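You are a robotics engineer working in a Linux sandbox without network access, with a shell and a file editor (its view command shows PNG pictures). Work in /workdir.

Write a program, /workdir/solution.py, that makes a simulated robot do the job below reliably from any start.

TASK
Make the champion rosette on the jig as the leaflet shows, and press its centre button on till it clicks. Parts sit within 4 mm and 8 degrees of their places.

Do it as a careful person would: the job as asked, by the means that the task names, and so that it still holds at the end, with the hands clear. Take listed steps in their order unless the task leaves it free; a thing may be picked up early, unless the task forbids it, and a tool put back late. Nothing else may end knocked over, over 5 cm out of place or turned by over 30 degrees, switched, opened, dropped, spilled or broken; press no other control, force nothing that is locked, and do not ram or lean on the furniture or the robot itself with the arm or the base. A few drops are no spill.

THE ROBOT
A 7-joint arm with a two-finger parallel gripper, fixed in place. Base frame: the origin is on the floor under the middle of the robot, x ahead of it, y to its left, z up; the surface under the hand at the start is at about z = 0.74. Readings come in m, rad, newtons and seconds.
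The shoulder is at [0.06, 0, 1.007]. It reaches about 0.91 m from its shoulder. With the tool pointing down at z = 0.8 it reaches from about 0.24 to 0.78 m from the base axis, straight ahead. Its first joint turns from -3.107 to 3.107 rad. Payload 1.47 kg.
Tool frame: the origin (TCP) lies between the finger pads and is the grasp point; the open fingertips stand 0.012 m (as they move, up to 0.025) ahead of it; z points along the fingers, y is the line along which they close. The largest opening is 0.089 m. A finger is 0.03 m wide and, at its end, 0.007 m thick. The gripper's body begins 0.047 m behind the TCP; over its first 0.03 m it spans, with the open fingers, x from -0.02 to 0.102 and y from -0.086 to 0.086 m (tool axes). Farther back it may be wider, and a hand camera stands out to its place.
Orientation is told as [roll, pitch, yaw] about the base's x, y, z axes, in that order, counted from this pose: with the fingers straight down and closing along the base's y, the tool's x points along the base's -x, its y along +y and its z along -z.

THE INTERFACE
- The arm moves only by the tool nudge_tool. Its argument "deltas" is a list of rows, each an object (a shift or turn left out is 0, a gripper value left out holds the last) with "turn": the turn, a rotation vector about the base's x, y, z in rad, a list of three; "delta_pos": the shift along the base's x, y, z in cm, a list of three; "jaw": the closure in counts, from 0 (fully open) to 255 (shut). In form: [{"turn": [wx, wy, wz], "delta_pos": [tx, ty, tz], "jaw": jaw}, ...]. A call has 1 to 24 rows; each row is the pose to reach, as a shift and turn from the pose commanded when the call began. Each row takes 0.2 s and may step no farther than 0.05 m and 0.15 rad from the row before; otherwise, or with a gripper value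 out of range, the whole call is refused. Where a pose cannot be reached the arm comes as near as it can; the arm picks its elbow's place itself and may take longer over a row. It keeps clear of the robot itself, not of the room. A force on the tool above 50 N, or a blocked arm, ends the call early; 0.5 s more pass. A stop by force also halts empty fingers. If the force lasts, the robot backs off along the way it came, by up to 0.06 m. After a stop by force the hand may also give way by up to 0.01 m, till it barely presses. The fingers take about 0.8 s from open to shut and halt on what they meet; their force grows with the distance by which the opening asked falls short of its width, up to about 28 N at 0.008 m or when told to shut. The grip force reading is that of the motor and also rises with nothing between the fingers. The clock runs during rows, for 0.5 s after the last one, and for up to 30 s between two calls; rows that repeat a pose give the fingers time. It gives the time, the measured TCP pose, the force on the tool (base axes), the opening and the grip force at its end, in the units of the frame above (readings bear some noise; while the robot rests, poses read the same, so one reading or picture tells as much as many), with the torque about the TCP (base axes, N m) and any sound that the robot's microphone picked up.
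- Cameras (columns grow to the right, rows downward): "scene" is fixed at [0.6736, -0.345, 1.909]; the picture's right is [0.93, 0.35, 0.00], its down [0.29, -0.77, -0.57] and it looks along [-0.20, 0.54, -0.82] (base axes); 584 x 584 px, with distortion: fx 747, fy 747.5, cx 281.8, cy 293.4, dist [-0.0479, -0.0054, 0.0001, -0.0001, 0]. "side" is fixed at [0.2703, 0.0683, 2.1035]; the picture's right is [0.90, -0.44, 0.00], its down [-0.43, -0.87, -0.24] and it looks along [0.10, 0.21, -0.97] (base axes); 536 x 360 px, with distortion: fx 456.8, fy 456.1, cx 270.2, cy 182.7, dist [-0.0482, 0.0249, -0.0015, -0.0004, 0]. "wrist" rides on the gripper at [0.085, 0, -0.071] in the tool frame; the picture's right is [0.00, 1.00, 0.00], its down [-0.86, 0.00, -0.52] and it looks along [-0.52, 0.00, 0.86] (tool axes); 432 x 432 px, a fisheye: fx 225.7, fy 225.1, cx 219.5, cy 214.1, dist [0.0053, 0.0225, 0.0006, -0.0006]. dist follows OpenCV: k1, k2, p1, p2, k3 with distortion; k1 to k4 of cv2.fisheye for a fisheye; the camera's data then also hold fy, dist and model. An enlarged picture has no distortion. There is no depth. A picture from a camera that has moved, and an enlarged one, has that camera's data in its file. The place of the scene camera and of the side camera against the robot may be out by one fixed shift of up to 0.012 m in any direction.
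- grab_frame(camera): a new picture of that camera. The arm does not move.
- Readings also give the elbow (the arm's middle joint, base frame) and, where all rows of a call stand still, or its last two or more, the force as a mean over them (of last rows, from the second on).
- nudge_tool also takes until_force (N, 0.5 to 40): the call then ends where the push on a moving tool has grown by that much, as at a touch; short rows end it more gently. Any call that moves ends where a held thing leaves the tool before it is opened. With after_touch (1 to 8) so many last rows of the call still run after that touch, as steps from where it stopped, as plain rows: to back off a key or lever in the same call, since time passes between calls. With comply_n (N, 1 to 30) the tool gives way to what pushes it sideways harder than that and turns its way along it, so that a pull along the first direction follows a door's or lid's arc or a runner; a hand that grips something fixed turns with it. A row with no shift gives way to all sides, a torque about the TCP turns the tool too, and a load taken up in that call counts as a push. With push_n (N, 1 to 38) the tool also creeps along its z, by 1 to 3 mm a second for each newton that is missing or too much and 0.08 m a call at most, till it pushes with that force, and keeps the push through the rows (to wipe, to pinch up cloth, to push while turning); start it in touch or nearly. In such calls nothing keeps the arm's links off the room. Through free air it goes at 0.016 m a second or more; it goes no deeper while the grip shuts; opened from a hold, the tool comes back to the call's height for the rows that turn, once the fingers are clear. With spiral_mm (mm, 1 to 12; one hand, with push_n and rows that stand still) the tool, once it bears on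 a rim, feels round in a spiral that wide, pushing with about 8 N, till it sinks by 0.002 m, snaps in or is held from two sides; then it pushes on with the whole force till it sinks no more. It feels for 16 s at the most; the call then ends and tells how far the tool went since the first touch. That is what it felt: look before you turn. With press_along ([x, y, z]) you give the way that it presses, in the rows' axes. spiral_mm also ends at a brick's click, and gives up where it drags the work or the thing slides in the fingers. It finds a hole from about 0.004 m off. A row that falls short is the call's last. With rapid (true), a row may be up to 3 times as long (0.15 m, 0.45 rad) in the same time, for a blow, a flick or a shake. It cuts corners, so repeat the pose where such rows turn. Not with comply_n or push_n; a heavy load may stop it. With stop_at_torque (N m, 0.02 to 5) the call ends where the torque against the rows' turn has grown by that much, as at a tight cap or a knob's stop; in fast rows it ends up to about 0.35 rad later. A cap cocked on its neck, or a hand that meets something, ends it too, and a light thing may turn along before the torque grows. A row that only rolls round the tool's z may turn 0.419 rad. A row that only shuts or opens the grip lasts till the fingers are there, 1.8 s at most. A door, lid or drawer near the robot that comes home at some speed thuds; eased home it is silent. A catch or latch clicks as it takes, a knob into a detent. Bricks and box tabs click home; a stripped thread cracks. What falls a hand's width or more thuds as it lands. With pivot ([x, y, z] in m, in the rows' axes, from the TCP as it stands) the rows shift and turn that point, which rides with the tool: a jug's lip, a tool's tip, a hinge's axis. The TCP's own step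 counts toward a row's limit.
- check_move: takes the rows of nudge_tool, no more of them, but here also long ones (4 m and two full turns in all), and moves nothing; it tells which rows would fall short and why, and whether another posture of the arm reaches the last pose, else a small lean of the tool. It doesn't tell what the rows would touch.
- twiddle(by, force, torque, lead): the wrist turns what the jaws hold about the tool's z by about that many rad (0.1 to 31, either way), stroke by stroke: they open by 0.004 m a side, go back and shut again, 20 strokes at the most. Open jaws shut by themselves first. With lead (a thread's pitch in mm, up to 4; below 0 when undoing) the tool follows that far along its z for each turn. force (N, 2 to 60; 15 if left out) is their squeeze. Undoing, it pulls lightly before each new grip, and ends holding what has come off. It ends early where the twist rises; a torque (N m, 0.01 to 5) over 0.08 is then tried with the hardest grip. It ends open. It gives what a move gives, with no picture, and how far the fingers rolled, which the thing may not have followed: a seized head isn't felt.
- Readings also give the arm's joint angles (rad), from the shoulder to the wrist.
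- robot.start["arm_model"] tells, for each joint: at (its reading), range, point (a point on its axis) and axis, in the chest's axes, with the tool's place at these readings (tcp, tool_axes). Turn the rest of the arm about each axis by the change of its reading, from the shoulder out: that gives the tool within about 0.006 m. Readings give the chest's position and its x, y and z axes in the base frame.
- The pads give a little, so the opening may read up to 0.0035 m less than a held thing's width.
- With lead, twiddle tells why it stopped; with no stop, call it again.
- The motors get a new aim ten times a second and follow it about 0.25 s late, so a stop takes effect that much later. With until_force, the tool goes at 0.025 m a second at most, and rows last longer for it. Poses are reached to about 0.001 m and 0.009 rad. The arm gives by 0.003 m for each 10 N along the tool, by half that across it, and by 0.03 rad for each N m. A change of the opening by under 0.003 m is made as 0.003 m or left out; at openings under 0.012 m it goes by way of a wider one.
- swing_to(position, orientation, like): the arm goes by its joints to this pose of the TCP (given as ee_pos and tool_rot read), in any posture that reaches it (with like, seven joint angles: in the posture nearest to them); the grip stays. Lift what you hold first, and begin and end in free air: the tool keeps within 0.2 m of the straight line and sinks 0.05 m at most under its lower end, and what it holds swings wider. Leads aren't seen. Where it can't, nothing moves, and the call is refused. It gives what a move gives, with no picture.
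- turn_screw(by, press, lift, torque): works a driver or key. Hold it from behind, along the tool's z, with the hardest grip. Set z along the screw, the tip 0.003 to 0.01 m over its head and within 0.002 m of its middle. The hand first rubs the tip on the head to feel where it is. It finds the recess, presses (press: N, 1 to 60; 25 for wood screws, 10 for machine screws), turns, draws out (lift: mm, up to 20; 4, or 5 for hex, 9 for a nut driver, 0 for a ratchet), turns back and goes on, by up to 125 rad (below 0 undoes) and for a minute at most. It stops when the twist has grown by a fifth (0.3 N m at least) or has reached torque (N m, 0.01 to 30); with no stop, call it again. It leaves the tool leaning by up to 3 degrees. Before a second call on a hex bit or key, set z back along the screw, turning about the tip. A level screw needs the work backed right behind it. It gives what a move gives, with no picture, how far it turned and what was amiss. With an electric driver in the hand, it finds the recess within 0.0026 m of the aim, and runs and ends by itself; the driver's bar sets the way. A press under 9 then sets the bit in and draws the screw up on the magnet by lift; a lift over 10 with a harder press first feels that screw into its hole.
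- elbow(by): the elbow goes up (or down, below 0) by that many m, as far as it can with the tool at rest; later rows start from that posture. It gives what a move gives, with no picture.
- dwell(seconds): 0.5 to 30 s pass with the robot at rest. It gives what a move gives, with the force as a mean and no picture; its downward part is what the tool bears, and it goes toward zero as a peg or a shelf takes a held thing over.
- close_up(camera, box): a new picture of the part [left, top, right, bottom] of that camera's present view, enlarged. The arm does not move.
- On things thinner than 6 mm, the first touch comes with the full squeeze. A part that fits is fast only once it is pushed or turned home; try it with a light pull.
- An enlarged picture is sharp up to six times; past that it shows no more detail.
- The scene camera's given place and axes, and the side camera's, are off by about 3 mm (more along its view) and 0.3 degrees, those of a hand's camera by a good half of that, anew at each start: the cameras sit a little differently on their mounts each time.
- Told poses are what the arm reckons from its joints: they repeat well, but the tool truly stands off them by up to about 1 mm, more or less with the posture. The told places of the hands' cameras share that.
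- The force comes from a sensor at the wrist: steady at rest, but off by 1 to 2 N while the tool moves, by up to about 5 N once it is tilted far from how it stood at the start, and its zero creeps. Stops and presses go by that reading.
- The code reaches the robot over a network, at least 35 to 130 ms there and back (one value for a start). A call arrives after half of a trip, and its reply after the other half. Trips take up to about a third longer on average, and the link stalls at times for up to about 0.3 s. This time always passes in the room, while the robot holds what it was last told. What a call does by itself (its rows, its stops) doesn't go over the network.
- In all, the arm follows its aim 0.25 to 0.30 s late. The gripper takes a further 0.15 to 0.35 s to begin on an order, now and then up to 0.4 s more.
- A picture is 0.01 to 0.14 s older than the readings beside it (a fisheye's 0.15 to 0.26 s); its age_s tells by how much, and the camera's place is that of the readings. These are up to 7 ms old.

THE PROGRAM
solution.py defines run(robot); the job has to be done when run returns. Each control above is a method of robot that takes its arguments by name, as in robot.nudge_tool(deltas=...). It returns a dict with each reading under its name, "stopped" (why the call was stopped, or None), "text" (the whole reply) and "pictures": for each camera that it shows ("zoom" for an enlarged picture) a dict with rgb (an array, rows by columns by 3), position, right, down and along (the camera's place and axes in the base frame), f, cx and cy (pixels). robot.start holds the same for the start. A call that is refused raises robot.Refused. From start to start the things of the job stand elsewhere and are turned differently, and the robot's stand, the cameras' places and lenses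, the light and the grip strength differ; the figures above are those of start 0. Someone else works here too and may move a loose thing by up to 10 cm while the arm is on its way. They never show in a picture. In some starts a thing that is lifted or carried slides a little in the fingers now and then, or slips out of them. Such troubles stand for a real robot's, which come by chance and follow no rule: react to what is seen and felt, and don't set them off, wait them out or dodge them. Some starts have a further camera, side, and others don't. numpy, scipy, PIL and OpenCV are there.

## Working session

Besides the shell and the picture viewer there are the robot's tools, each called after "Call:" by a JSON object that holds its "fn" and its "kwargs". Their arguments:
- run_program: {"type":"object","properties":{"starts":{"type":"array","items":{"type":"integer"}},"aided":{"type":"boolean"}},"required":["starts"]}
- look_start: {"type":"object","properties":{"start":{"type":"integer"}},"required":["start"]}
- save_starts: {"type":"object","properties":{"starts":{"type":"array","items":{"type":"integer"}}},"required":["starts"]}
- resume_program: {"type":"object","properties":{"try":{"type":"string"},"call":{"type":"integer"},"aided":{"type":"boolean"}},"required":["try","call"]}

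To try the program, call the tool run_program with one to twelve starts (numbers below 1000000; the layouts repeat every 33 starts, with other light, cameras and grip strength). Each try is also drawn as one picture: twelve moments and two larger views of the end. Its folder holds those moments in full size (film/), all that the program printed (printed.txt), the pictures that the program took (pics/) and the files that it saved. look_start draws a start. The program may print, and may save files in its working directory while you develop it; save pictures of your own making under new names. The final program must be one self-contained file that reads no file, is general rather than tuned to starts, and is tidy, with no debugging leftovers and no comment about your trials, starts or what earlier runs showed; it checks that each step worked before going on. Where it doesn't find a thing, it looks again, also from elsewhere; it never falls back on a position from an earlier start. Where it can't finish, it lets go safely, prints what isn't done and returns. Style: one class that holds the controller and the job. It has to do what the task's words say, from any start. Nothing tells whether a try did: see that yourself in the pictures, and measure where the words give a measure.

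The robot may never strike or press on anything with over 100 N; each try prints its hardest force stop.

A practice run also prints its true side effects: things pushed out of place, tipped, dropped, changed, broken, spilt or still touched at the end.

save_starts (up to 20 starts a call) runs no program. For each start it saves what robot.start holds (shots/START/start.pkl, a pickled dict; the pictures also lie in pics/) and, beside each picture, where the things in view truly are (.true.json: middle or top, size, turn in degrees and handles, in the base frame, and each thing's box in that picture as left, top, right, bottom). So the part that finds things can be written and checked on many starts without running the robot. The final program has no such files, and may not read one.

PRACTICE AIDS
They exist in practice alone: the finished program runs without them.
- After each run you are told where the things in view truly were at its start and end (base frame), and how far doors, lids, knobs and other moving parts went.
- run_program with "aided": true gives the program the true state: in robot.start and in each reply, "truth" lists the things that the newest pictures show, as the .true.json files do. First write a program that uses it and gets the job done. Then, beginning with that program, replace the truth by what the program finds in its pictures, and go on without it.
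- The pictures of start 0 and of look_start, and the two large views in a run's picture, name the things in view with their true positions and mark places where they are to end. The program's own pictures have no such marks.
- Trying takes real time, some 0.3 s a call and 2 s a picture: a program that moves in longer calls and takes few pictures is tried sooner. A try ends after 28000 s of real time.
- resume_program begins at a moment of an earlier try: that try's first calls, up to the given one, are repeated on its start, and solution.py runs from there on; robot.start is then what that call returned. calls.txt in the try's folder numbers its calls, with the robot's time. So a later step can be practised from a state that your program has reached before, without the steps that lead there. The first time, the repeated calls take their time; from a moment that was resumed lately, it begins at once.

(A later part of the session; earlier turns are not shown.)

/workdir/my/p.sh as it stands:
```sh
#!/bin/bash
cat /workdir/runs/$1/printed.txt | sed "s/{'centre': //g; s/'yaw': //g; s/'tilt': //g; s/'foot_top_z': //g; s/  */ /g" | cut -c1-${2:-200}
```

```bash
cd /workdir && head -c 28000 src/5_job.py
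```

```text
    # ------------------------------------------------------------------ the workplace

    def go_to_lookout(self, bearing):
        """Goes well above the work, to where the wrist camera sees the table that way."""
        place = SHOULDER * [1, 1, 0] + 0.48 * self.outward(bearing) + (TABLE_Z + 0.3) * UP
        goal = self.hand(place, bearing, 0.65)
        if self.leaflet is not None:
            self.travel(goal, FULL_GAP)
        elif not self.swing(goal):
            raise RuntimeError("the arm was stopped on its way to a lookout")

    def views_around(self, bearing):
        """Yields sets of pictures: first as the arm stands, then from one lookout after another."""
        yield {camera: self.look(camera) for camera in self.fixed_cameras}
        for turn in (0.0, -0.5, 0.5, 1.0, -1.0):
            self.go_to_lookout(bearing + turn)
            yield {camera: self.look(camera) for camera in self.fixed_cameras + ["wrist"]}

    @staticmethod
    def best(matches):
        return max(matches, key=lambda match: match[0])

    def survey(self):
        """Finds the jig and the leaflet, and how far the fixed cameras are out."""
        for views in self.views_around(self.bearing(self.tool)):
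            jigs = {camera: self.spot_jig(view) for camera, view in views.items()}
            score, jig = self.best(jigs.values())
            self.log("jig", score)  #DEV
            if score < LEAST_MATCH:
                continue
            self.go_to_lookout(self.bearing(jig))
            views["wrist"] = self.look("wrist")
            score, self.jig = self.spot_jig(views["wrist"], jig[:3, 3], 0.3)
            self.log("jig wrist", score, self.six(jig, self.jig))  #DEV
            if score < LEAST_MATCH:
                continue
            for camera in self.fixed_cameras:
                shift = (self.jig - jigs[camera][1])[:3, 3]
                if np.linalg.norm(shift) < 0.04:
                    self.camera_shift[camera] += shift
                    views[camera]["camera"][:3, 3] += shift
            score, leaflet = self.best(map(self.spot_leaflet, views.values()))
            for f in map(self.spot_leaflet, views.values()): self.log("leaflet", f[0], self.six(leaflet, f[1]))  #DEV
            if score > 0.5:
                self.leaflet = leaflet
                return
        raise RuntimeError("the jig and its leaflet were not found")

    def feel_jig(self):
        """The height of the jig's top, by a light touch of the fingertips."""
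        lead = np.interp(0.015, *TIP_LEAD)
        above = self.hand(self.apply(self.jig, (-0.065, 0, lead + 0.012)), self.bearing(self.jig))
        self.travel(self.shifted(above, 0.03 * UP), gap=0.015)
        self.move(above)
        missed = self.move(self.shifted(above, -0.024 * UP), step=0.0015, rest=0, until_force=3)
        z = self.tool[2, 3] - lead
        self.move(self.shifted(above, 0.02 * UP))
        if missed:
            raise RuntimeError("the jig's top was not felt")
        return z

    def calibrate(self):
        """Sees the printed ring from several sides; solves for it and for the camera's mount."""
        self.jig[2, 3] = self.feel_jig()
        self.table_z = self.jig[2, 3] - JIG_HEIGHT
        ring = [self.round_edge(RING_OUTER_RADIUS, 0.0, "ink")]
        sights, tools, cameras = [], [], []
        for turn, lean, back, height in RING_VIEWS:
            heading = self.bearing(self.jig) + turn
            place = self.jig[:3, 3] - back * self.outward(heading) + height * UP
            self.travel(self.hand(place, heading, lean), gap=FULL_GAP)
            view = self.close_up(self.apply(self.jig, (RING_RADIUS + 0.012) * self.circle(16)))
            tools.append(self.tool)
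            cameras.append(view["camera"])
            seen, share = self.fit(view, self.jig, ring, (0.01, 0.01, 0.005, 0.005, 0.005, 0), 0.01)
            if share > 0.7:
                sights.append((view["camera"], self.trace(view, seen, ring, 0.0004)))
        if len(sights) < len(RING_VIEWS) - 2:
            raise RuntimeError("the jig's ring was not seen clearly")
        offsets = np.linalg.lstsq(np.vstack([np.hstack([t[:3, :3], np.eye(3)]) for t in tools]),
                                  np.concatenate([(c - t)[:3, 3] for t, c in zip(tools, cameras)]),
                                  rcond=None)[0]
        self.mount[:3, 3], self.camera_shift["wrist"] = offsets[:3], -offsets[3:]
        self.mount[:3, :3] = Rotation.from_matrix(
            [t[:3, :3].T @ c[:3, :3] for t, c in zip(tools, cameras)]).mean().as_matrix()

        def unpack(q):
            return (self.shifted(np.eye(4), 0.003 * q[:3], 0.004 * q[3:6]),
                    self.shifted(self.jig, (0.02 * q[6], 0.02 * q[7], 0)))

        def cost(q):
            error, jig = unpack(q)
            return np.concatenate([q] + [
                0.15 * self.misfit(self.shifted(camera, -offsets[3:]) @ error, jig, marks)
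                for camera, marks in sights])

        solution = least_squares(cost, np.zeros(8))
        self.mount_error, self.jig = unpack(solution.x)
        self.log("calib", len(sights), offsets * 1e3, self.six(np.eye(4), self.mount_error), "rms", np.std(solution.fun[8:]), "jig", self.jig[:3, 3] * 1e3)  #DEV
        points, normals = self.fan_lines()
        view = self.close_up(self.apply(self.jig, np.vstack([1.08 * points, 0.04 * self.circle(8)])))
        seen, share = self.fit(view, self.jig, ring + [dict(points=points, normals=normals,
                                                            tint="line", rough=0.3)], reach=0.002)
        self.log("fan", share, self.six(self.jig, seen), np.degrees(self.heading(seen)))  #DEV
        if share > 0.75:
            self.jig = self.pose(self.jig[:3, 3], self.heading(seen))

    # ------------------------------------------------------------------ planning grips

    def grip_pose(self, name, pose, heading, lean):
        """The tool's pose for taking a part, with heading and lean counted in the part's frame."""
        part = PARTS[name]
        inset = 0.012 * min(lean / 0.35, 1)
        along = -STREAMER_GRIP if part["kind"] == "streamer" else 0.0
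        tips = (along, 0, part["tips"] + (FINGER_HALF_WIDTH - inset) * np.sin(lean))
        back_to_tcp = self.pose((inset, 0, -np.interp(part["width"], *TIP_LEAD)))
        return pose @ self.hand(tips, heading, lean) @ back_to_tcp

    def fingertips(self, tool, gap):
        return self.apply(tool, [(x * FINGER_HALF_WIDTH, y * (gap / 2 + FINGER_THICKNESS),
                                  np.interp(gap, *TIP_LEAD)) for x in (-1, 0, 1) for y in (-1, 1)])

    def strain(self, tool, gap):
        """How awkward it is to work at this tool pose; infinite where it can't be done."""
        raised = self.shifted(tool, LOOK_HEIGHT * UP)
        room = min(self.leaflet_clearance(tool), self.leaflet_clearance(raised))
        tips = self.fingertips(tool, gap)
        in_jig = (self.off_jig(tips) < 0.003) & (tips[:, 2] < self.jig[2, 3] - 0.004)
        if (min(self.reach_to_spare(tool), self.reach_to_spare(raised)) < 0 or room < 0.006
                or abs(self.wrist_turn(tool)) > WRIST_TURN_LIMIT or in_jig.any()):
            return np.inf
        return 0.2 * self.wrist_turn(tool) ** 2 + 60 * max(0.035 - room, 0)

    def goal_of(self, name, hold, spot=None):
        """The easiest way to set a part, held thus, in its place or else on a spot of the jig.

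        Returns the strain and the part's pose.
        """
        part = PARTS[name]
        grip = np.linalg.inv(hold)
        turns = np.radians(np.arange(-120, 121, 30)) - self.heading(grip)
        if spot is None:
            spot, turns = (0, 0, part["seat"]), [part["turn"]] if "turn" in part else turns
        goals = [self.jig @ self.pose(spot, turn) for turn in turns]
        strains = [self.strain(self.shifted(goal, max(-part["tips"], 0) * UP) @ grip, part["width"])
                   for goal in goals]
        return min(strains), goals[np.argmin(strains)]

    def plan_grip(self, name, pose, least_lean=0.0):
        """The tool's pose that takes a part most easily and lets it be set in its place."""
        part = PARTS[name]
        headings = [0.0] if part["kind"] == "streamer" else (
            np.radians(np.arange(-150, 151, 10)) + self.bearing(pose) - self.heading(pose))
        least, best = np.inf, None
        for lean in np.arange(least_lean, 1.1, 0.07):
            if 6 * lean > least:
                break
            for heading in headings:
                grip = self.grip_pose(name, pose, heading, lean)
                cost = 6 * lean + self.strain(grip, part["width"] + SPARE_GAP)
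                if cost < least:
                    cost += min(self.goal_of(name, np.linalg.inv(grip) @ pose)[0], 4)
                if cost < least:
                    least, best = cost, grip
        if best is None:
            raise RuntimeError(f"the {name} lies where the hand can't take it")
        return best

    # ------------------------------------------------------------------ finding parts

    def measure(self, name, guess, rises=(0.0,)):
        """A part's pose from a close-up, or None. It may lie higher than guess by any of rises."""
        held = name == self.held
        view = self.close_up_of(name, guess, 0.01 if held else 0.015)
        sight = (view["camera"] - guess)[:3, 3]
        fits = []
        for rise in rises:
            start = self.shifted(guess, sight * rise / sight[2])
            seated = not held and np.linalg.norm((start - self.jig)[:2, 3]) < PLACE_SLACK
            edges = self.edges_of(name, seated, held)
            level, level_share = self.fit(view, start, edges)
            free, free_share = self.fit(view, level, edges, ANY_WAY, 0.001)
            # The level fit is the more exact one, unless the part has clearly left that plane.
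            differs = abs((free - level)[2, 3]) > 0.002 or free[:3, 2] @ level[:3, 2] < np.cos(0.05)
            favour = 0.02 if differs and free_share > 0.88 else -0.08
            fits += [(level_share, level), (free_share + favour, free)]
            self.log("  measure", name, "held" * held, rise, level_share, self.six(start, level), free_share, self.six(level, free), self.truth.get(name, ""))  #DEV
            if self.best(fits)[0] > 0.88:
                break
        share, pose = self.best(fits)
        if PARTS[name]["kind"] == "button":
            pose, match = self.upright(view, pose)
            share = min(share, match)
        return pose if share > LEAST_SHARE else None

    def inspect(self, name, guess):
        """Goes over a place where a part may lie and measures it; None if it isn't near."""
        for _ in range(3):
            above = self.plan_grip(name, self.shifted(guess, 0.02 * UP))
            self.travel(self.shifted(above, (LOOK_HEIGHT - 0.02) * UP),
                        max(PARTS[name]["width"] + SPARE_GAP, 0.04))
            expected = guess[:3, 3]
            score, guess = self.spot_part(self.look("wrist"), name, expected, 0.15)
            self.log(" near", score, (guess[:3, 3] - expected) * 1e3)  #DEV
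            if score < LEAST_MATCH / 2:
                break
            if np.linalg.norm(guess[:3, 3] - expected) < 0.03:
                levels = self.table_z + np.array([0.0, 0.008, JIG_HEIGHT, 0.026, 0.036, 0.044])
                return self.measure(name, guess, [0.0] + [z for z in levels - guess[2, 3] if z])
        return None

    def locate(self, name, last_seen):
        """Finds a part, first where it was last seen, and measures it from just above."""
        if last_seen is not None:
            pose = self.measure(name, last_seen)
            if pose is None:
                score, guess = self.spot_part(self.look("wrist"), name, last_seen[:3, 3], 0.15)
                self.log(name, "below", score)  #DEV
                pose = self.inspect(name, guess) if score > LEAST_MATCH else None
            if pose is not None:
                return pose
        for views in self.views_around(self.bearing(self.jig)):
            score, guess = self.best(self.spot_part(view, name, self.jig[:3, 3], 0.7)
                                     for view in views.values())
            self.log(name, "spotted", score, guess[:3, 3] * 1e3)  #DEV
            try:
                pose = self.inspect(name, guess) if score > LEAST_MATCH else None
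            except RuntimeError as setback:
                print(f"Looking again: {setback}.")
                continue
            if pose is not None:
                return pose
        raise RuntimeError(f"the {name} was not found lying right side up and within reach")

    def in_place(self, name, pose):
        part = PARTS[name]
        local = np.linalg.inv(self.jig) @ pose
        askew = abs(self.wrap(self.heading(local) - part.get("turn", self.heading(local))))
        self.log(" PLACE", name, self.six(self.jig @ self.pose((0, 0, part["seat"]), part.get("turn", 0)), pose))  #DEV
        if max(np.linalg.norm(local[:2, 3]), abs(local[2, 3] - part["seat"])) > PLACE_SLACK:
            return False
        if part["kind"] == "streamer":
            return askew < FAN_ANGLE
        return askew < TILT_SLACK and local[2, 2] > np.cos(TILT_SLACK)

    # ------------------------------------------------------------------ handling parts

    def gripping(self):
        return self.reply["grasp_force"] > 1.0

    def carried(self):
        return self.tool @ self.hold

    def tool_for(self, pose, z):
        """The tool's pose that brings the held part to the pose, but at the height z."""
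        return self.shifted(pose, (z - pose[2, 3]) * UP) @ np.linalg.inv(self.hold)

    def check_hold(self):
        """Sees anew how the part sits in the fingers."""
        pose = self.measure(self.held, self.carried())
        if pose is not None:
            self.hold = np.linalg.inv(self.tool) @ pose
        if not self.gripping():
            raise RuntimeError(f"the {self.held} is not in the fingers")

    def take(self, name, pose):
        """Grips a part. A streamer off its rest is caught with the corners of the fingertips."""
        part = PARTS[name]
        flat = part["kind"] == "streamer" and abs(pose[2, 3] - self.table_z - REST_HEIGHT) > 0.002
        if flat:
            grip = self.plan_grip(name, pose @ self.pose((0, 0, -part["tips"])), 0.35)
            grip = self.shifted(grip, -0.005 * UP)
        else:
            grip = self.plan_grip(name, pose)
        self.travel(self.shifted(grip, LOOK_HEIGHT * UP), part["width"] + SPARE_GAP)
        if self.move(self.shifted(grip, 0.008 * UP), step=0.005, rest=0, until_force=4):
            self.move(grip, step=0.001 if flat else 0.002, until_force=2 if flat else 4)
        if (self.tool - grip)[2, 3] > 0.008:
            raise RuntimeError(f"the fingers met something above the {name}")
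        self.set_gap(part["width"] - part["squeeze"])
        self.log(" take gap", self.gap * 1e3, self.reply["grasp_force"], self.reply["wrist_force"], "lean", np.degrees(np.arccos(-grip[2, 2])), "turn", np.degrees(self.wrist_turn(grip)), "short", (self.tool - grip)[:3, 3] * 1e3, "flat" * bool(flat))  #DEV
        self.held, self.hold, self.source = name, np.linalg.inv(self.tool) @ pose, pose
        self.check_hold()

    def carry_over(self, pose):
        """Lifts the held part clear of the post and brings it over the pose."""
        part = PARTS[self.held]
        height = max(self.jig[2, 3] + CARRY_HEIGHT + max(-part["tips"], 0), pose[2, 3] + 0.01)
        self.rise_to(self.aim[2, 3] + height - self.carried()[2, 3], step=0.01)
        if not self.gripping():
            raise RuntimeError(f"the {self.held} did not come up with the hand")
        rim = self.apply(self.hold, part["radius"] * self.circle(8))
        self.travel(self.tool_for(pose, height),
                    balls=np.vstack([HAND_BALLS, np.column_stack([rim, np.full(8, 0.005)])]))

    def tap(self, pose, depth):
        """Lets the held part down lightly from just over the pose. True if it sank by depth."""
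        self.move(self.tool_for(pose, pose[2, 3] + 0.003), step=0.003, until_force=3)
        # The arm lands on whole millimetres; a slight tilt of the hand makes up the rest.
        off = np.clip((pose - self.carried())[:3, 3], -0.0007, 0.0007)
        tilt = np.cross(UP, off) / min((self.carried() - self.tool)[2, 3], -0.025)
        self.move(self.shifted(self.tool_for(pose, pose[2, 3] + 0.002), 0, tilt), rest=0)
        self.move(self.shifted(self.aim, -(0.002 + depth) * UP), step=0.001, until_force=2)
        self.log("  tap", self.held, self.six(self.pose(pose[:3, 3], self.heading(self.tool)), self.carried())[:3], self.reply["wrist_force"])  #DEV
        return self.carried()[2, 3] < pose[2, 3] - 0.6 * depth

    def start_on(self, pose):
        """Starts the held part on what lies under the pose, feeling round for the way."""
        part = PARTS[self.held]
        entry = self.jig[2, 3] + part["entry"]
        depth = min(0.005, part["entry"] - part["seat"] - 0.0005)
        pose = self.shifted(pose, (entry - pose[2, 3]) * UP)
        self.check_hold()
        self.move(self.tool_for(pose, entry + 0.004), step=0.003, until_force=3)
        for offset in FEEL_ROUND_MM:
            self.check_hold()
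            aside = self.apply(self.pose((0, 0, 0), self.heading(self.aim)), (*offset, 0)) / 1000
            if self.tap(self.shifted(pose, aside), depth):
                # A part that met a rim may have given way in the fingers instead.
                self.check_hold()
                if self.carried()[2, 3] < entry - 0.0015:
                    self.log("  STARTED", self.held, offset)  #DEV
                    return
            self.move(self.shifted(self.aim, (entry + 0.003 - self.carried()[2, 3]) * UP), rest=0)
        raise RuntimeError(f"the {self.held} would not go on")

    def lower_to(self, pose):
        """Lowers the held part till it, or a fingertip, is down."""
        tips = self.fingertips(self.tool_for(pose, pose[2, 3]), self.gap)[:, 2].min()
        z = pose[2, 3] + max(pose[2, 3] + 0.001 - tips, -0.006)
        self.move(self.tool_for(pose, z), step=0.0015, until_force=4)
        self.log("  lowered", self.six(pose, self.carried()), self.reply["wrist_force"], bool(self.reply["stopped"]))  #DEV

    def put_on(self):
        """Sets the held part in its place; if it is held awkwardly, down on the jig instead."""
        strain, goal = self.goal_of(self.held, self.hold)
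        if np.isfinite(strain):
            below = [self.jig, *self.placed.values()][-1]
            start = self.shifted(goal, (below - goal)[:3, 3] * [1, 1, 0])
            self.carry_over(start)
            self.start_on(start)
        else:
            strain, goal = self.goal_of(self.held, self.hold, FREE_SPOT)
            self.log("RELAY", strain)  #DEV
            if PARTS[self.held]["kind"] != "button" or np.isinf(strain):
                raise RuntimeError(f"the {self.held} can't be placed as it is held")
            self.carry_over(goal)
            self.check_hold()
        self.lower_to(goal)
        self.release()
        return goal

    def release(self):
        self.held = None
        self.set_gap(self.gap + SPARE_GAP)
        self.rise_to(min(self.aim[2, 3] + LOOK_HEIGHT, self.jig[2, 3] + 0.1))

    def let_go(self):
        """Lays a held part back where it was taken, then lifts the open hand clear."""
        try:
            if self.held and self.gripping():
                self.carry_over(self.source)
                self.lower_to(self.source)
        except RuntimeError:
            if self.gripping():
                self.lower_to(self.shifted(self.carried(), (TABLE_Z - self.carried()[2, 3]) * UP))
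        self.release()

    # ------------------------------------------------------------------ the job

    def assemble(self, name):
        """Brings one part to its place, beginning again wherever a step fails.

        Returns how often the part was handled.
        """
        pose = self.locate(name, None)
        for attempt in range(1, ATTEMPTS + 1):
            try:
                self.take(name, pose)
                last_seen = self.put_on()
            except RuntimeError as setback:
                print(f"Trying the {name} again: {setback}.")
                last_seen = self.carried() if self.held and not self.gripping() else pose
                self.let_go()
            pose = self.locate(name, last_seen)
            if self.in_place(name, pose) or self.clicked:
                self.placed[name] = pose
                return attempt
        raise RuntimeError(f"the {name} could not be brought to its place")

    def tail_errors(self):
        """How far each streamer is turned out of its place, seen from over the tails."""
        heading = self.heading(self.jig)
        self.travel(self.hand(self.apply(self.jig, (-0.18, 0, 0.1)), heading), FULL_GAP)
        angles = np.radians(np.arange(-70, 70, 0.1))
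        radii = STREAMER_TAIL + np.linspace(-0.015, 0.015, 15)[:, None, None]
        band = self.jig[:3, 3] + 0.002 * UP - radii * self.outward(heading + angles)
        tints = self.tints(self.colours(self.look("wrist"), band))
        errors = {}
        for name, part in PARTS.items():
            if part["kind"] == "streamer":
                cover = gaussian_filter1d(tints[part["tint"]].mean(0), 50, mode="constant")
                if cover.max() < 0.15:
                    raise RuntimeError(f"the tail of the {name} is not to be seen")
                errors[name] = angles[cover.argmax()] - part["turn"]
                self.log(" TAIL", name, cover.max(), np.degrees(errors[name]))  #DEV
        return errors

    def touch(self, point, heading):
        """Comes down lightly on a point with the fingers nearly shut."""
        tool = self.hand(point + TIP_LEAD[1][0] * UP, heading)
        self.travel(self.shifted(tool, (self.jig[2, 3] + 0.08 - tool[2, 3]) * UP), 0.004)
        if (self.move(self.shifted(tool, 0.006 * UP), step=0.005, until_force=3)
                and self.move(self.shifted(tool, -0.008 * UP), step=0.001, until_force=3)):
            raise RuntimeError("the fingertips felt nothing where they came down")

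    def align_streamers(self):
        """Slides each tail that is off its outline back onto it, under the fingertips."""
        for _ in range(ATTEMPTS):
            name, error = max(self.tail_errors().items(), key=lambda item: abs(item[1]))
            if abs(error) < TAIL_SLACK:
                return
            streamer = self.jig @ self.pose((0, 0, 0), PARTS[name]["turn"] + error)
            self.touch(self.apply(streamer, (-STREAMER_TAIL, 0, 0.002)), self.heading(streamer))
            tool = np.linalg.inv(streamer) @ self.shifted(self.aim, -0.0015 * UP)
            turns = np.linspace(0, -0.8 * error, int(abs(error) / 0.015) + 3)
            self.follow([streamer @ self.pose((0, 0, 0), turn) @ tool for turn in (0, *turns)])
            self.rise_to(self.jig[2, 3] + 0.08)

    def press_button(self):
        """Presses on the button, harder and harder, till it clicks."""
        button = self.placed["centre button"]
        face = self.apply(button, PARTS["centre button"]["top"] * UP)
        heading = min(self.bearing(button) + np.radians(np.arange(-120, 121, 30)),
                      key=lambda h: self.strain(self.hand(face + TIP_LEAD[1][0] * UP, h), 0.0))
        self.touch(face, heading)
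        z = self.tool[2, 3]  #DEV
        for force in PRESS_FORCES:
            # The arm strays sideways under load; giving way to that keeps the push straight.
            give = ARM_GIVE * (self.reply["wrist_force"] - force * UP)
            if force <= PUSH_LIMIT:
                self.follow([self.shifted(self.aim, give * [1, 1, 0])] * 5, push_n=force)
            else:
                self.follow([self.shifted(self.aim, np.clip(give, -0.002, 0.002))] * 3)
            self.log("  press", force, (self.tool[2, 3] - z) * 1e3, self.reply["wrist_force"], self.reply["stopped"])  #DEV
            if self.clicked or self.reply["stopped"]:
                break
        self.rise_to(self.jig[2, 3] + 0.1, step=0.01)
        self.set_gap(0.06)

    def faults(self):
        """Looks the finished rosette over and says what is amiss."""
        found = [] if self.clicked else ["the centre button has not clicked"]
        button = self.measure("centre button", self.placed["centre button"])
        if button is None or not self.in_place("centre button", button):
            found.append("the centre button is not seen to sit true")
        return found + [f"the {name} is {np.degrees(abs(error)):.0f} degrees off its outline"
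                        for name, error in self.tail_errors().items()
                        if abs(error) > 1.5 * TAIL_SLACK]

    def build(self):
        """Goes through the leaflet's steps and returns what is amiss at the end."""
        self.survey()
        self.calibrate()
        for name, part in PARTS.items():
            handled = self.assemble(name)
            if name == "blue streamer" or (part["kind"] == "frill" and handled > 1):
                self.align_streamers()
        for _ in range(3):
            if not self.clicked:
                self.press_button()
        return self.faults()

    def make(self):
        """Does the job, leaves the hand clear of it and reports."""
        try:
            faults = self.build()
        except (RuntimeError, self.robot.Refused) as problem:
            __import__("traceback").print_exc()  #DEV
            faults = [str(problem)] + [f"the {name} is not on" for name in PARTS
                                       if name not in self.placed]
            faults += [] if self.clicked else ["the centre button is not pressed home"]
        try:
            if self.leaflet is not None:
                self.let_go()
                self.go_to_lookout(self.bearing(self.jig))
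        except (RuntimeError, self.robot.Refused) as problem:
            faults.append(f"the hand could not withdraw ({problem})")
        print("Not done: " + "; ".join(faults) + "." if faults else "The rosette is finished.")


def run(robot):
    maker = RosetteMaker(robot)  #DEV
    try: return maker.make()  #DEV
    finally: maker.dump()  #DEV
    RosetteMaker(robot).make()
```

```bash
cd /workdir && tail -c +28001 src/5_job.py
```

```text
(no output)
```

```bash
cd /workdir && my/p.sh 011_start0 170 | grep -v "measure.*held" | head -170
```

```text
[0.0] jig 0.863
[3.4] swing [ 0.19 -0.48 0.63 2.47 0.61 0.47 -0.44]
[3.4] jig wrist 0.794 [10.53 8.58 0. 0. 0. 0.5 ]
[3.4] leaflet 0.898 [0. 7.5 0. 0. 0. 0. ]
[3.4] leaflet 0.91 [ 0. -0. 0. 0. 0. 0.]
[3.4] leaflet 0.69 [ 0. -0. 0. 0. 0. 0.]
[35.6] calib 7 [ 85.18 0.1 -71.05 -0.17 0.66 -0.74] [ 0.81 0.36 -2.2 -0.25 -0.15 -0.26] rms 0.401 jig [466.68 467.74 756.2 ]
[35.6] fan 0.87 [ 0.33 0.3 -0.11 0. -0.02 0.2 ] 45.197
[35.6] backing disc spotted 0.995 [326.68 667.74 740.2 ]
[39.0] near 0.958 [ 1.5 -1.5 0. ]
[39.0] measure backing disc 0.0 1.0 [-0.46 -0.17 0.11 0. 0.01 0. ] 1.0 [0.15 0.31 0.7 0.35 0.14 0. ] [0.327, 0.665, 0.755], -122.0, 0, [0.74, 0.77]}
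[46.3] take gap 8.0 22.2 [-0.2, 0.2, 0.1] lean 4.011 turn -0.0 short [ 0.14 -0.36 0.33] 
[57.9] tap backing disc [-0.07 -0.28 -2.27] [-0.2, 0.0, 0.0]
[57.9] STARTED backing disc (0, 0)
[59.3] lowered [ 0.36 0.47 0.24 -0.47 0.51 0.06] [-0.5, -0.2, 0.5] True
[62.3] measure backing disc 0.0 1.0 [-0.09 -0.28 0.01 -0. 0. 0. ] 0.967 [ 0.09 0.24 0.05 -0.74 0.24 0. ] [0.466, 0.467, 0.768], -145.0, 0, [0.753, 0.783]}
[62.3] PLACE backing disc [ -0.29 -0.02 0.01 -0. 0. -67.99]
[62.3] red streamer spotted 0.928 [261.96 603.02 752.2 ]
[67.0] near 0.88 [-0.24 -0.01 -0. ]
[67.0] measure red streamer 0.0 1.0 [-0.89 -0.44 -0.04 0. 0. -0.01] 1.0 [-0.08 0. -0.75 0.15 0.31 0. ] [0.219, 0.547, 0.753], -38.0, 0, [0.752, 0.753]}
[74.7] take gap 25.1 3.2 [-0.1, 0.3, 1.3] lean 0.004 turn -22.105 short [-0.59 -0.35 0.54] 
[85.6] tap red streamer [ 0.13 0.11 -2.18] [-0.2, -0.1, 0.5]
[91.0] tap red streamer [ 0.07 0.08 -2.51] [-0.2, 0.2, 0.5]
[96.3] tap red streamer [-0.2 -0.62 -2.25] [-0.3, -0.2, 0.0]
[101.4] tap red streamer [-0.26 -0.57 -2.96] [-0.2, 0.0, 0.4]
[106.5] tap red streamer [-0.03 0.53 -2.28] [-0.2, 0.3, 0.3]
[111.7] tap red streamer [-0.15 0.01 -2.81] [-0.4, -0.1, 0.4]
[116.8] tap red streamer [-0.35 -0.46 -1.92] [-0.1, 0.0, 0.2]
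[122.1] tap red streamer [-0.39 0.13 -2.97] [-0.3, 0.0, 0.7]
[127.5] tap red streamer [-0.12 -0.08 -1.81] [0.0, 0.4, 1.6]
[132.9] tap red streamer [-0.65 -0.17 -2.5 ] [-0.3, 0.2, 0.6]
[138.2] tap red streamer [-0.25 -0.28 -1.07] [-0.3, 0.0, 0.5]
[143.5] tap red streamer [-0.15 -0.17 -2.2 ] [-0.2, 0.1, 0.7]
[148.8] tap red streamer [-0.25 -0.78 -2.12] [-0.2, 0.1, 0.4]
[154.1] tap red streamer [-0.14 -0.4 -2.14] [-0.5, -0.2, 0.5]
[159.4] tap red streamer [-0.46 -0.39 -1.48] [-0.5, 0.1, 0.6]
[164.9] tap red streamer [-0.65 -0.28 -1.68] [-0.5, -0.1, 0.5]
[170.2] tap red streamer [-0.45 -0.09 -1.56] [0.0, -0.1, 1.0]
Trying the red streamer again: the red streamer would not go on.
[182.0] lowered [-0.58 -0.2 7.27 0.12 -0.15 -0.22] [-0.4, -0.1, 0.6] False
[185.0] measure red streamer 0.0 1.0 [-0.82 0.2 -0.03 -0. 0. -0.13] 1.0 [-0.06 0.01 -0.71 0.08 0.32 0. ] [0.218, 0.546, 0.753], -38.0, 0, [0.752, 0.753]}
[185.0] PLACE red streamer [-129.3 208.68 -4.08 -0. 0.01 26.44]
[192.1] take gap 25.1 4.1 [-0.7, 0.7, 2.2] lean 0.007 turn -22.301 short [-0.7 -0.33 1.07] 
[203.2] tap red streamer [-0.14 -0.35 -2.28] [-0.5, 0.1, 0.4]
[208.3] tap red streamer [ 0.29 -0.38 -1.54] [-0.5, 0.0, 0.4]
[213.7] tap red streamer [ 0.01 -0.15 -2.47] [0.0, 0.5, 1.1]
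[218.8] tap red streamer [-0.47 0.21 -2.61] [-0.4, 0.1, 0.4]
[223.9] tap red streamer [ 0.06 -0.35 -1.28] [-0.5, 0.2, 1.8]
[229.3] tap red streamer [-0.27 -0.37 -2.56] [-0.3, 0.6, 0.6]
[234.4] tap red streamer [-0.39 -0.78 -3.09] [-0.4, -0.2, 0.4]
[234.4] STARTED red streamer (-0.35, 0.6)
[237.5] lowered [-0.84 -0.37 7.88 0. -0.23 0.13] [-0.3, 0.2, 0.3] False
[240.5] measure red streamer 0.0 1.0 [-0.67 -0.47 -0.06 0. 0. 0.01] 1.0 [-0.07 0.01 -1.53 0.84 0.45 -0. ] [0.403, 0.437, 0.757], -65.0, 0, [0.756, 0.757]}
[240.5] PLACE red streamer [-0.67 -0.47 -0.06 0. 0. 0.01]
[240.5] yellow streamer spotted 0.845 [220.49 639.61 752.2 ]
[245.7] near 0.956 [-2.08 -2.79 -0. ]
[245.7] measure yellow streamer 0.0 1.0 [-0.56 -0.26 -0.02 0. 0.01 0.34] 1.0 [-0.1 0.01 -0.78 0.26 0.53 0. ] [0.175, 0.581, 0.753], -38.0, 0, [0.752, 0.753]}
[253.3] take gap 25.1 2.8 [-0.9, 0.4, 1.6] lean 0.009 turn -26.756 short [-0.4 -0.25 1.11] 
[264.7] tap yellow streamer [-0.34 -0.29 -3.98] [-0.6, -0.3, 0.4]
[264.7] STARTED yellow streamer (0, 0)
[267.6] lowered [-0.72 -0.1 8.09 -0. -0.42 -0.29] [-0.6, 0.2, 0.0] False
[270.4] measure yellow streamer 0.0 1.0 [-1.09 -0.17 -0.06 0. -0.01 -0.31] 1.0 [-0.09 0.01 -0.72 2.83 -0.14 0.01] [0.437, 0.403, 0.758], -25.0, 1, [0.756, 0.76]}
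[270.4] PLACE yellow streamer [-1.09 -0.17 -0.06 0. -0.01 -0.31]
[270.4] blue streamer spotted 0.767 [304.22 567.62 752.2 ]
[275.6] near 0.846 [1.5 0.44 0. ]
[275.6] measure blue streamer 0.0 1.0 [-0.82 0.85 -0.05 -0. 0.01 0.21] 1.0 [-0.09 0. -0.92 -0.03 0.48 -0. ] [0.262, 0.513, 0.753], -38.0, 0, [0.752, 0.753]}
[283.2] take gap 25.1 3.4 [-0.3, 0.5, 1.9] lean 0.008 turn -16.737 short [-0.48 0.09 0.84] 
[294.0] tap blue streamer [ 0.09 -0.07 -1.66] [-0.6, -0.1, 0.4]
[299.4] tap blue streamer [ 0.16 -0.37 -2.46] [-0.5, -0.1, 0.4]
[304.5] tap blue streamer [-0.12 -0.26 -1.48] [-0.7, 0.3, 1.0]
[309.8] tap blue streamer [ 0.17 -0.15 -1.62] [-0.5, 0.0, 0.7]
[315.1] tap blue streamer [-0.01 0.47 -2.01] [-0.6, 0.6, 1.0]
[320.5] tap blue streamer [-0.25 0.31 -2.13] [-0.6, 0.1, 0.6]
[325.8] tap blue streamer [-0.3 -0.11 -2.44] [0.1, 0.1, 0.9]
[331.1] tap blue streamer [-0.09 0.37 -2.67] [-0.6, 0.2, 0.9]
[336.4] tap blue streamer [ 0. 0.48 -2.52] [-0.1, 0.6, 1.8]
[341.8] tap blue streamer [-0.12 0.23 -2.73] [-0.5, 0.1, 0.5]
[347.1] tap blue streamer [-0.03 0.47 -3.01] [-0.2, 0.1, 1.0]
[347.1] STARTED blue streamer (-1.05, -0.6)
[350.4] lowered [-0.14 -0.39 7.44 0. 0. 0.03] [-0.6, 0.2, 0.4] False
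[353.4] measure blue streamer 0.0 0.988 [-0.19 -0.12 -0.04 -0. -0.01 -0.12] 0.989 [-0.07 -0. 0.85 -0.86 -1.66 -0.01] [0.418, 0.418, 0.759], -45.0, 2, [0.756, 0.762]}
[353.4] PLACE blue streamer [-0.19 -0.12 -0.04 -0. -0.01 -0.12]
[355.1] TAIL red streamer 0.686 0.1
[355.1] TAIL yellow streamer 0.818 -0.6
[355.1] TAIL blue streamer 0.637 -0.3
[355.1] blue frill spotted 0.986 [606.68 322.74 740.2 ]
[358.4] near 0.868 [ 0. -1.5 0. ]
[358.4] measure blue frill 0.0 1.0 [ 1.54 0.36 -0. 0. 0. 0. ] 1.0 [-0.04 -0.02 -0.08 0.02 -0.01 0. ] [0.607, 0.321, 0.749], -22.0, 0, [0.74, 0.759]}
[365.6] take gap 15.6 16.1 [-0.5, 0.1, 0.7] lean 0.0 turn 0.0 short [-0.42 -0.4 0.33] 
[375.9] tap blue frill [-0.25 -0.38 -4.91] [-0.4, 0.1, 0.3]
[375.9] STARTED blue frill (0, 0)
[379.7] lowered [-0.7 -0.13 -0.64 -0.03 -0.28 0.1 ] [-0.7, -0.1, 1.3] True
[382.7] measure blue frill 0.0 0.948 [-0.73 -0.16 0.01 -0. 0. -0. ] 0.948 [ 0.07 0.06 0.42 -0.37 0.74 0. ] [0.466, 0.467, 0.77], -7.0, 0, [0.76, 0.779]}
[382.7] PLACE blue frill [ -0.71 0.23 0.01 -0. 0. -30.29]
[382.7] red frill spotted 0.997 [506.68 202.74 740.2 ]
[386.0] near 0.944 [1.5 0. 0. ]
[386.0] measure red frill 0.0 1.0 [ 0.04 -0.98 -0.04 0. 0. 0. ] 1.0 [-0.41 -0.14 -0.62 0.1 0.25 -0. ] [0.507, 0.201, 0.748], 36.0, 0, [0.74, 0.755]}
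[393.8] take gap 23.2 13.6 [-0.6, 0.2, 0.7] lean 0.003 turn 0.0 short [-0.52 -0.06 -0.12] 
[405.1] tap red frill [-0.25 0.11 -4.4 ] [-0.6, -0.2, 0.6]
[405.1] STARTED red frill (0, 0)
[408.1] lowered [-0.16 0.06 -0.57 -0.13 0.05 -0.01] [-0.6, 0.2, 0.9] True
[411.3] measure red frill 0.0 1.0 [-0.37 0.29 -0. -0. 0. 0. ] 1.0 [-0.04 -0.01 0.12 -0.37 0.97 0. ] [0.466, 0.467, 0.771], 57.0, 0, [0.764, 0.779]}
[411.3] PLACE red frill [ -0.22 0.42 -0. -0. 0. -24.5 ]
[411.3] yellow frill spotted 1.0 [686.68 115.24 740.2 ]
[415.3] near 0.959 [1.5 0. 0. ]
[415.3] measure yellow frill 0.0 0.989 [-0.27 0.86 -0.06 0.01 -0. 0. ] 0.989 [-0.35 0. -0.55 0.38 0.13 0. ] [0.687, 0.115, 0.746], -69.0, 0, [0.74, 0.752]}
[422.8] take gap 31.2 16.0 [-0.2, -0.1, 2.7] lean 0.006 turn 0.0 short [0.4 0.31 0.72] 
[434.8] tap yellow frill [ 0.82 0.78 -4.53] [-0.7, -0.2, 0.8]
[434.8] STARTED yellow frill (0, 0)
[437.4] lowered [ 0.69 0.3 -0.45 0.32 -0.06 0.22] [-0.7, -0.2, 1.0] True
[440.6] measure yellow frill 0.0 1.0 [ 0.55 0.77 -0.02 0. 0. -0. ] 1.0 [-0.09 0.01 -0.12 0.15 1.21 -0. ] [0.466, 0.468, 0.773], -34.0, 0, [0.767, 0.779]}
[440.6] PLACE yellow frill [ 0.68 0.66 -0.02 0. 0. -10.46]
[440.6] centre button spotted 0.752 [781.68 267.74 740.2 ]
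[445.0] near 0.667 [1.5 1.5 0. ]
[445.0] measure centre button 0.0 1.0 [-0.42 -1.18 -0.01 0. -0. 0. ] 1.0 [-0.04 0.02 -0.12 0.11 -0.02 -0. ] [0.782, 0.268, 0.747], -132.0, 0, [0.74, 0.753]}
[453.2] take gap 41.4 18.5 [-0.5, -0.1, 0.4] lean 16.043 turn -19.936 short [-0.31 0.03 0.55] 
[464.9] tap centre button [ 0.03 0.06 -4.82] [-0.7, -0.5, 0.6]
[464.9] STARTED centre button (0, 0)
[466.4] lowered [ 0.63 -0.01 0.23 -0.05 -0.42 -0.32] [-0.6, -0.6, 1.7] True
[469.4] measure centre button 0.0 1.0 [ 0.45 0.49 0.02 -0. 0. 0. ] 1.0 [ 0.02 0.05 0.19 -0.02 0.15 0. ] [0.466, 0.468, 0.781], -46.0, 0, [0.774, 0.787]}
[469.4] PLACE centre button [ 0.45 0.49 0.02 -0. 0. 0. ]
[477.2] press 8 -0.4 [-1.4, -1.8, 7.6] None
[478.8] press 16 -0.8 [-2.6, -3.3, 15.7] None
[480.4] press 22 -0.7 [-3.7, -5.4, 21.7] None
[482.0] EXTRA {'heard': 'snap'}
[482.0] press 28 -1.5 [-4.3, -6.1, 28.5] None
[483.2] EXTRA {'stopped': 'stopped in row 5: the held thing left the tool; the commanded pose is now the measured one'}
[486.8] measure centre button 0.0 1.0 [-0.83 -0.8 -0.09 0. -0. -0. ] 1.0 [-0.61 -0.01 -1.05 0.14 0.03 -0. ] [0.466, 0.466, 0.779], -46.0, 0, [0.773, 0.786]}
[486.8] PLACE centre button [-0.38 -0.31 -0.07 0. -0. 0. ]
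[488.9] TAIL red streamer 0.68 -1.6
[488.9] TAIL yellow streamer 0.826 -1.6
[488.9] TAIL blue streamer 0.637 -2.0
The rosette is finished.
```

```bash
cd /workdir && for s in 0 2 5 8 12 15 18 31; do echo "== $s"; my/p.sh 011_start$s 150 | grep -E "STARTED|TAIL|calib|leaflet|Trying|fan" ; done
```

```text
== 0
[3.4] leaflet 0.898 [0. 7.5 0. 0. 0. 0. ]
[3.4] leaflet 0.91 [ 0. -0. 0. 0. 0. 0.]
[3.4] leaflet 0.69 [ 0. -0. 0. 0. 0. 0.]
[35.6] calib 7 [ 85.18 0.1 -71.05 -0.17 0.66 -0.74] [ 0.81 0.36 -2.2 -0.25 -0.15 -0.26] rms 0.401 jig [466.68 467.74 756.2 ]
[35.6] fan 0.87 [ 0.33 0.3 -0.11 0. -0.02 0.2 ] 45.197
[57.9] STARTED backing disc (0, 0)
Trying the red streamer again: the red streamer would not go on.
[234.4] STARTED red streamer (-0.35, 0.6)
[264.7] STARTED yellow streamer (0, 0)
[347.1] STARTED blue streamer (-1.05, -0.6)
[355.1] TAIL red streamer 0.686 0.1
[355.1] TAIL yellow streamer 0.818 -0.6
[355.1] TAIL blue streamer 0.637 -0.3
[375.9] STARTED blue frill (0, 0)
[405.1] STARTED red frill (0, 0)
[434.8] STARTED yellow frill (0, 0)
[464.9] STARTED centre button (0, 0)
[488.9] TAIL red streamer 0.68 -1.6
[488.9] TAIL yellow streamer 0.826 -1.6
[488.9] TAIL blue streamer 0.637 -2.0
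== 2
[3.3] leaflet 0.905 [-0. -0. 0. 0. 0. 0.]
[3.3] leaflet 0.887 [-0. -0. 0. 0. 0. 0.]
[3.3] leaflet 0.697 [-1.72 -1.25 0. 0. 0. 2.5 ]
[36.7] calib 7 [ 85.33 -0.09 -71.11 -0.56 0.38 -0.9 ] [-0.08 2.62 1.29 0.19 -0.26 0.43] rms 0.396 jig [466.61 467.31 755.9 ]
[36.7] fan 0.871 [ 0.59 0.22 -0.04 0. -0.04 -0.35] 45.145
[62.5] STARTED backing disc (0, 0)
[91.9] STARTED red streamer (0, 0)
[124.9] STARTED yellow streamer (0, 0)
[165.2] STARTED blue streamer (0, 0)
[172.9] TAIL red streamer 0.529 -0.4
[172.9] TAIL yellow streamer 0.574 -1.0
[172.9] TAIL blue streamer 0.61 -0.5
[206.6] STARTED blue frill (-0.7, 0)
[236.3] STARTED red frill (0, 0)
[266.8] STARTED yellow frill (0, 0)
[305.0] STARTED centre button (0.7, 0)
[331.1] TAIL red streamer 0.524 -1.2
[331.1] TAIL yellow streamer 0.579 -1.1
[331.1] TAIL blue streamer 0.606 -0.4
== 5
[3.0] leaflet 0.907 [-0. -0. 0. 0. 0. -0.]
[3.0] leaflet 0.895 [-0. -0. 0. 0. 0. -0.]
[3.0] leaflet 0.688 [ 1.23 -8.69 0. 0. 0. 2.5 ]
[35.8] calib 7 [ 85.03 -0.02 -71.28 0.82 0.16 -1.05] [ 0.29 -0.69 0.63 -0.15 -0. 0.16] rms 0.25 jig [466.82 537.29 755.9 ]
[35.8] fan 0.873 [ 0.2 -0.23 -0.14 0. -0.02 -0.2 ] 44.805
[81.8] STARTED backing disc (0.35, -0.6)
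[111.0] STARTED red streamer (0, 0)
[141.8] STARTED yellow streamer (0, 0)
Trying the blue streamer again: the blue streamer did not come up with the hand.
[183.9] STARTED blue streamer (0, 0)
[191.4] TAIL red streamer 0.568 0.4
[191.4] TAIL yellow streamer 0.544 -0.0
[191.4] TAIL blue streamer 0.609 0.4
[212.8] STARTED blue frill (0, 0)
[241.1] STARTED red frill (0, 0)
[270.5] STARTED yellow frill (0, 0)
[302.5] STARTED centre button (0, 0)
[327.6] TAIL red streamer 0.562 1.5
[327.6] TAIL yellow streamer 0.531 -0.1
[327.6] TAIL blue streamer 0.591 -0.1
== 8
[3.5] leaflet 0.839 [-8. -7.5 0. 0. 0. -0. ]
[3.5] leaflet 0.844 [ 0. 0. 0. 0. 0. -0.]
[3.5] leaflet 0.757 [-16. 0. 0. 0. 0. -0.]
[36.2] calib 7 [ 84.97 -0.09 -69.85 -0.66 -0.36 0.21] [-0.87 0.52 -4.98 0.09 0.07 0.16] rms 0.293 jig [396.04 465.58 755. ]
[36.2] fan 0.876 [-0.04 -0.44 -0.15 0. -0.03 -0.08] 44.921
[59.1] STARTED backing disc (0, 0)
[87.7] STARTED red streamer (0, 0)
[119.6] STARTED yellow streamer (0, 0)
[151.6] STARTED blue streamer (0, 0)
[159.2] TAIL red streamer 0.606 -0.2
[159.2] TAIL yellow streamer 0.754 -0.4
[159.2] TAIL blue streamer 0.594 -0.3
[182.0] STARTED blue frill (0, 0)
Trying the red frill again: the red frill is not in the fingers.
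[234.1] STARTED red frill (-0.7, 0)
[242.3] TAIL red streamer 0.608 -1.1
[242.3] TAIL yellow streamer 0.767 -1.5
[242.3] TAIL blue streamer 0.611 -1.8
[267.2] STARTED yellow frill (0, 0)
[301.3] STARTED centre button (0, 0)
[327.4] TAIL red streamer 0.603 -1.6
[327.4] TAIL yellow streamer 0.758 -2.3
[327.4] TAIL blue streamer 0.588 -2.5
== 12
[3.1] leaflet 0.864 [8. 7.5 0. 0. 0. 0. ]
[3.1] leaflet 0.894 [0. 0. 0. 0. 0. 0.]
[3.1] leaflet 0.694 [ 3.17 -0.45 0. 0. 0. 2.5 ]
[36.4] calib 7 [ 85.08 0.08 -70.43 -0.89 0.37 -0.34] [-0.43 1.37 1.49 0.05 0.19 0.09] rms 0.175 jig [431.01 501.86 755.4 ]
[36.4] fan 0.871 [-0.13 0.16 -0.14 0. -0.01 0.05] 45.046
[59.2] STARTED backing disc (0, 0)
[88.9] STARTED red streamer (0, 0)
[121.5] STARTED yellow streamer (0, 0)
[157.9] STARTED blue streamer (0.7, 0)
[165.7] TAIL red streamer 0.589 0.7
[165.7] TAIL yellow streamer 0.603 -0.5
[165.7] TAIL blue streamer 0.599 0.2
[187.4] STARTED blue frill (0, 0)
[217.0] STARTED red frill (0, 0)
[247.6] STARTED yellow frill (0, 0)
[277.5] STARTED centre button (0, 0)
[303.1] TAIL red streamer 0.592 -1.1
[303.1] TAIL yellow streamer 0.57 -2.6
[303.1] TAIL blue streamer 0.596 -2.7
== 15
[5.1] leaflet 0.922 [ 0. 0. 0. 0. 0. -0.]
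[5.1] leaflet 0.797 [-8. 7.5 0. 0. 0. -0. ]
[5.1] leaflet 0.753 [-6.74 8.51 0. 0. 0. -2.5 ]
[37.0] calib 7 [ 85.21 0.06 -70.62 -0.57 -0.59 -0.44] [-1.38 0.11 -3.15 0.03 0.05 0.25] rms 0.376 jig [609.82 -50.13 755.8 ]
[37.0] fan 0.874 [ 0.31 -0.31 -0.14 -0. -0.04 -0.21] -0.209
[59.8] STARTED backing disc (0, 0)
[88.0] STARTED red streamer (0, 0)
[119.3] STARTED yellow streamer (0, 0)
[149.5] STARTED blue streamer (0, 0)
[156.8] TAIL red streamer 0.684 0.4
[156.8] TAIL yellow streamer 0.818 -0.2
[156.8] TAIL blue streamer 0.646 0.1
[179.5] STARTED blue frill (0, 0)
[225.4] STARTED red frill (-0.35, -0.6)
[254.5] STARTED yellow frill (0, 0)
[303.7] STARTED centre button (-0.35, -0.6)
[328.9] TAIL red streamer 0.689 -0.6
[328.9] TAIL yellow streamer 0.829 -1.2
[328.9] TAIL blue streamer 0.627 -1.2
== 18
[3.7] leaflet 0.854 [-0. 0. 0. 0. 0. 0.]
[3.7] leaflet 0.84 [-8. -0. 0. 0. 0. 0.]
[3.7] leaflet 0.677 [-3.25 2.51 0. 0. 0. -2.5 ]
[36.6] calib 7 [ 85.08 -0.01 -70.9 -0.22 -0.67 -0.59] [-1.56 0.61 -1.35 0.1 0.1 0.13] rms 0.225 jig [502. 502.8 756.1]
[36.6] fan 0.869 [ 0.33 -0.13 -0.1 -0. -0.01 -0.58] 44.917
[58.5] STARTED backing disc (0, 0)
[87.8] STARTED red streamer (0, 0)
[120.2] STARTED yellow streamer (0, 0)
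[151.8] STARTED blue streamer (0, 0)
[159.4] TAIL red streamer 0.674 0.3
[159.4] TAIL yellow streamer 0.822 -0.1
[159.4] TAIL blue streamer 0.615 0.4
[180.1] STARTED blue frill (0, 0)
[209.0] STARTED red frill (0, 0)
[238.8] STARTED yellow frill (0, 0)
[291.6] STARTED centre button (0.35, -0.6)
[317.1] TAIL red streamer 0.672 1.2
[317.1] TAIL yellow streamer 0.826 1.1
[317.1] TAIL blue streamer 0.624 1.5
== 31
[3.7] leaflet 0.903 [ 0. -0. 0. 0. 0. -0.]
[3.7] leaflet 0.872 [-0.15 2.96 0. 0. 0. -2.5 ]
[3.7] leaflet 0.88 [ 0. -0. 0. 0. 0. -0.]
[36.6] calib 7 [ 84.91 -0.13 -71.31 0.23 -0.47 -1.06] [ 0.43 -1.88 0.63 0.1 0.1 0.12] rms 0.189 jig [396.23 395.78 755.8 ]
[36.6] fan 0.869 [-0.22 0.08 -0.08 -0. -0.02 0.12] 45.115
[61.4] STARTED backing disc (0, 0)
[100.1] STARTED red streamer (-0.7, 0)
[132.5] STARTED yellow streamer (0, 0)
[162.7] STARTED blue streamer (0, 0)
[170.1] TAIL red streamer 0.682 0.1
[170.1] TAIL yellow streamer 0.825 -0.1
[170.1] TAIL blue streamer 0.615 0.1
[191.5] STARTED blue frill (0, 0)
[222.7] STARTED red frill (0, 0)
[254.8] STARTED yellow frill (0, 0)
[292.5] STARTED centre button (0, 0)
[317.4] TAIL red streamer 0.675 -1.3
[317.4] TAIL yellow streamer 0.836 -1.3
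[317.4] TAIL blue streamer 0.616 -1.3
```

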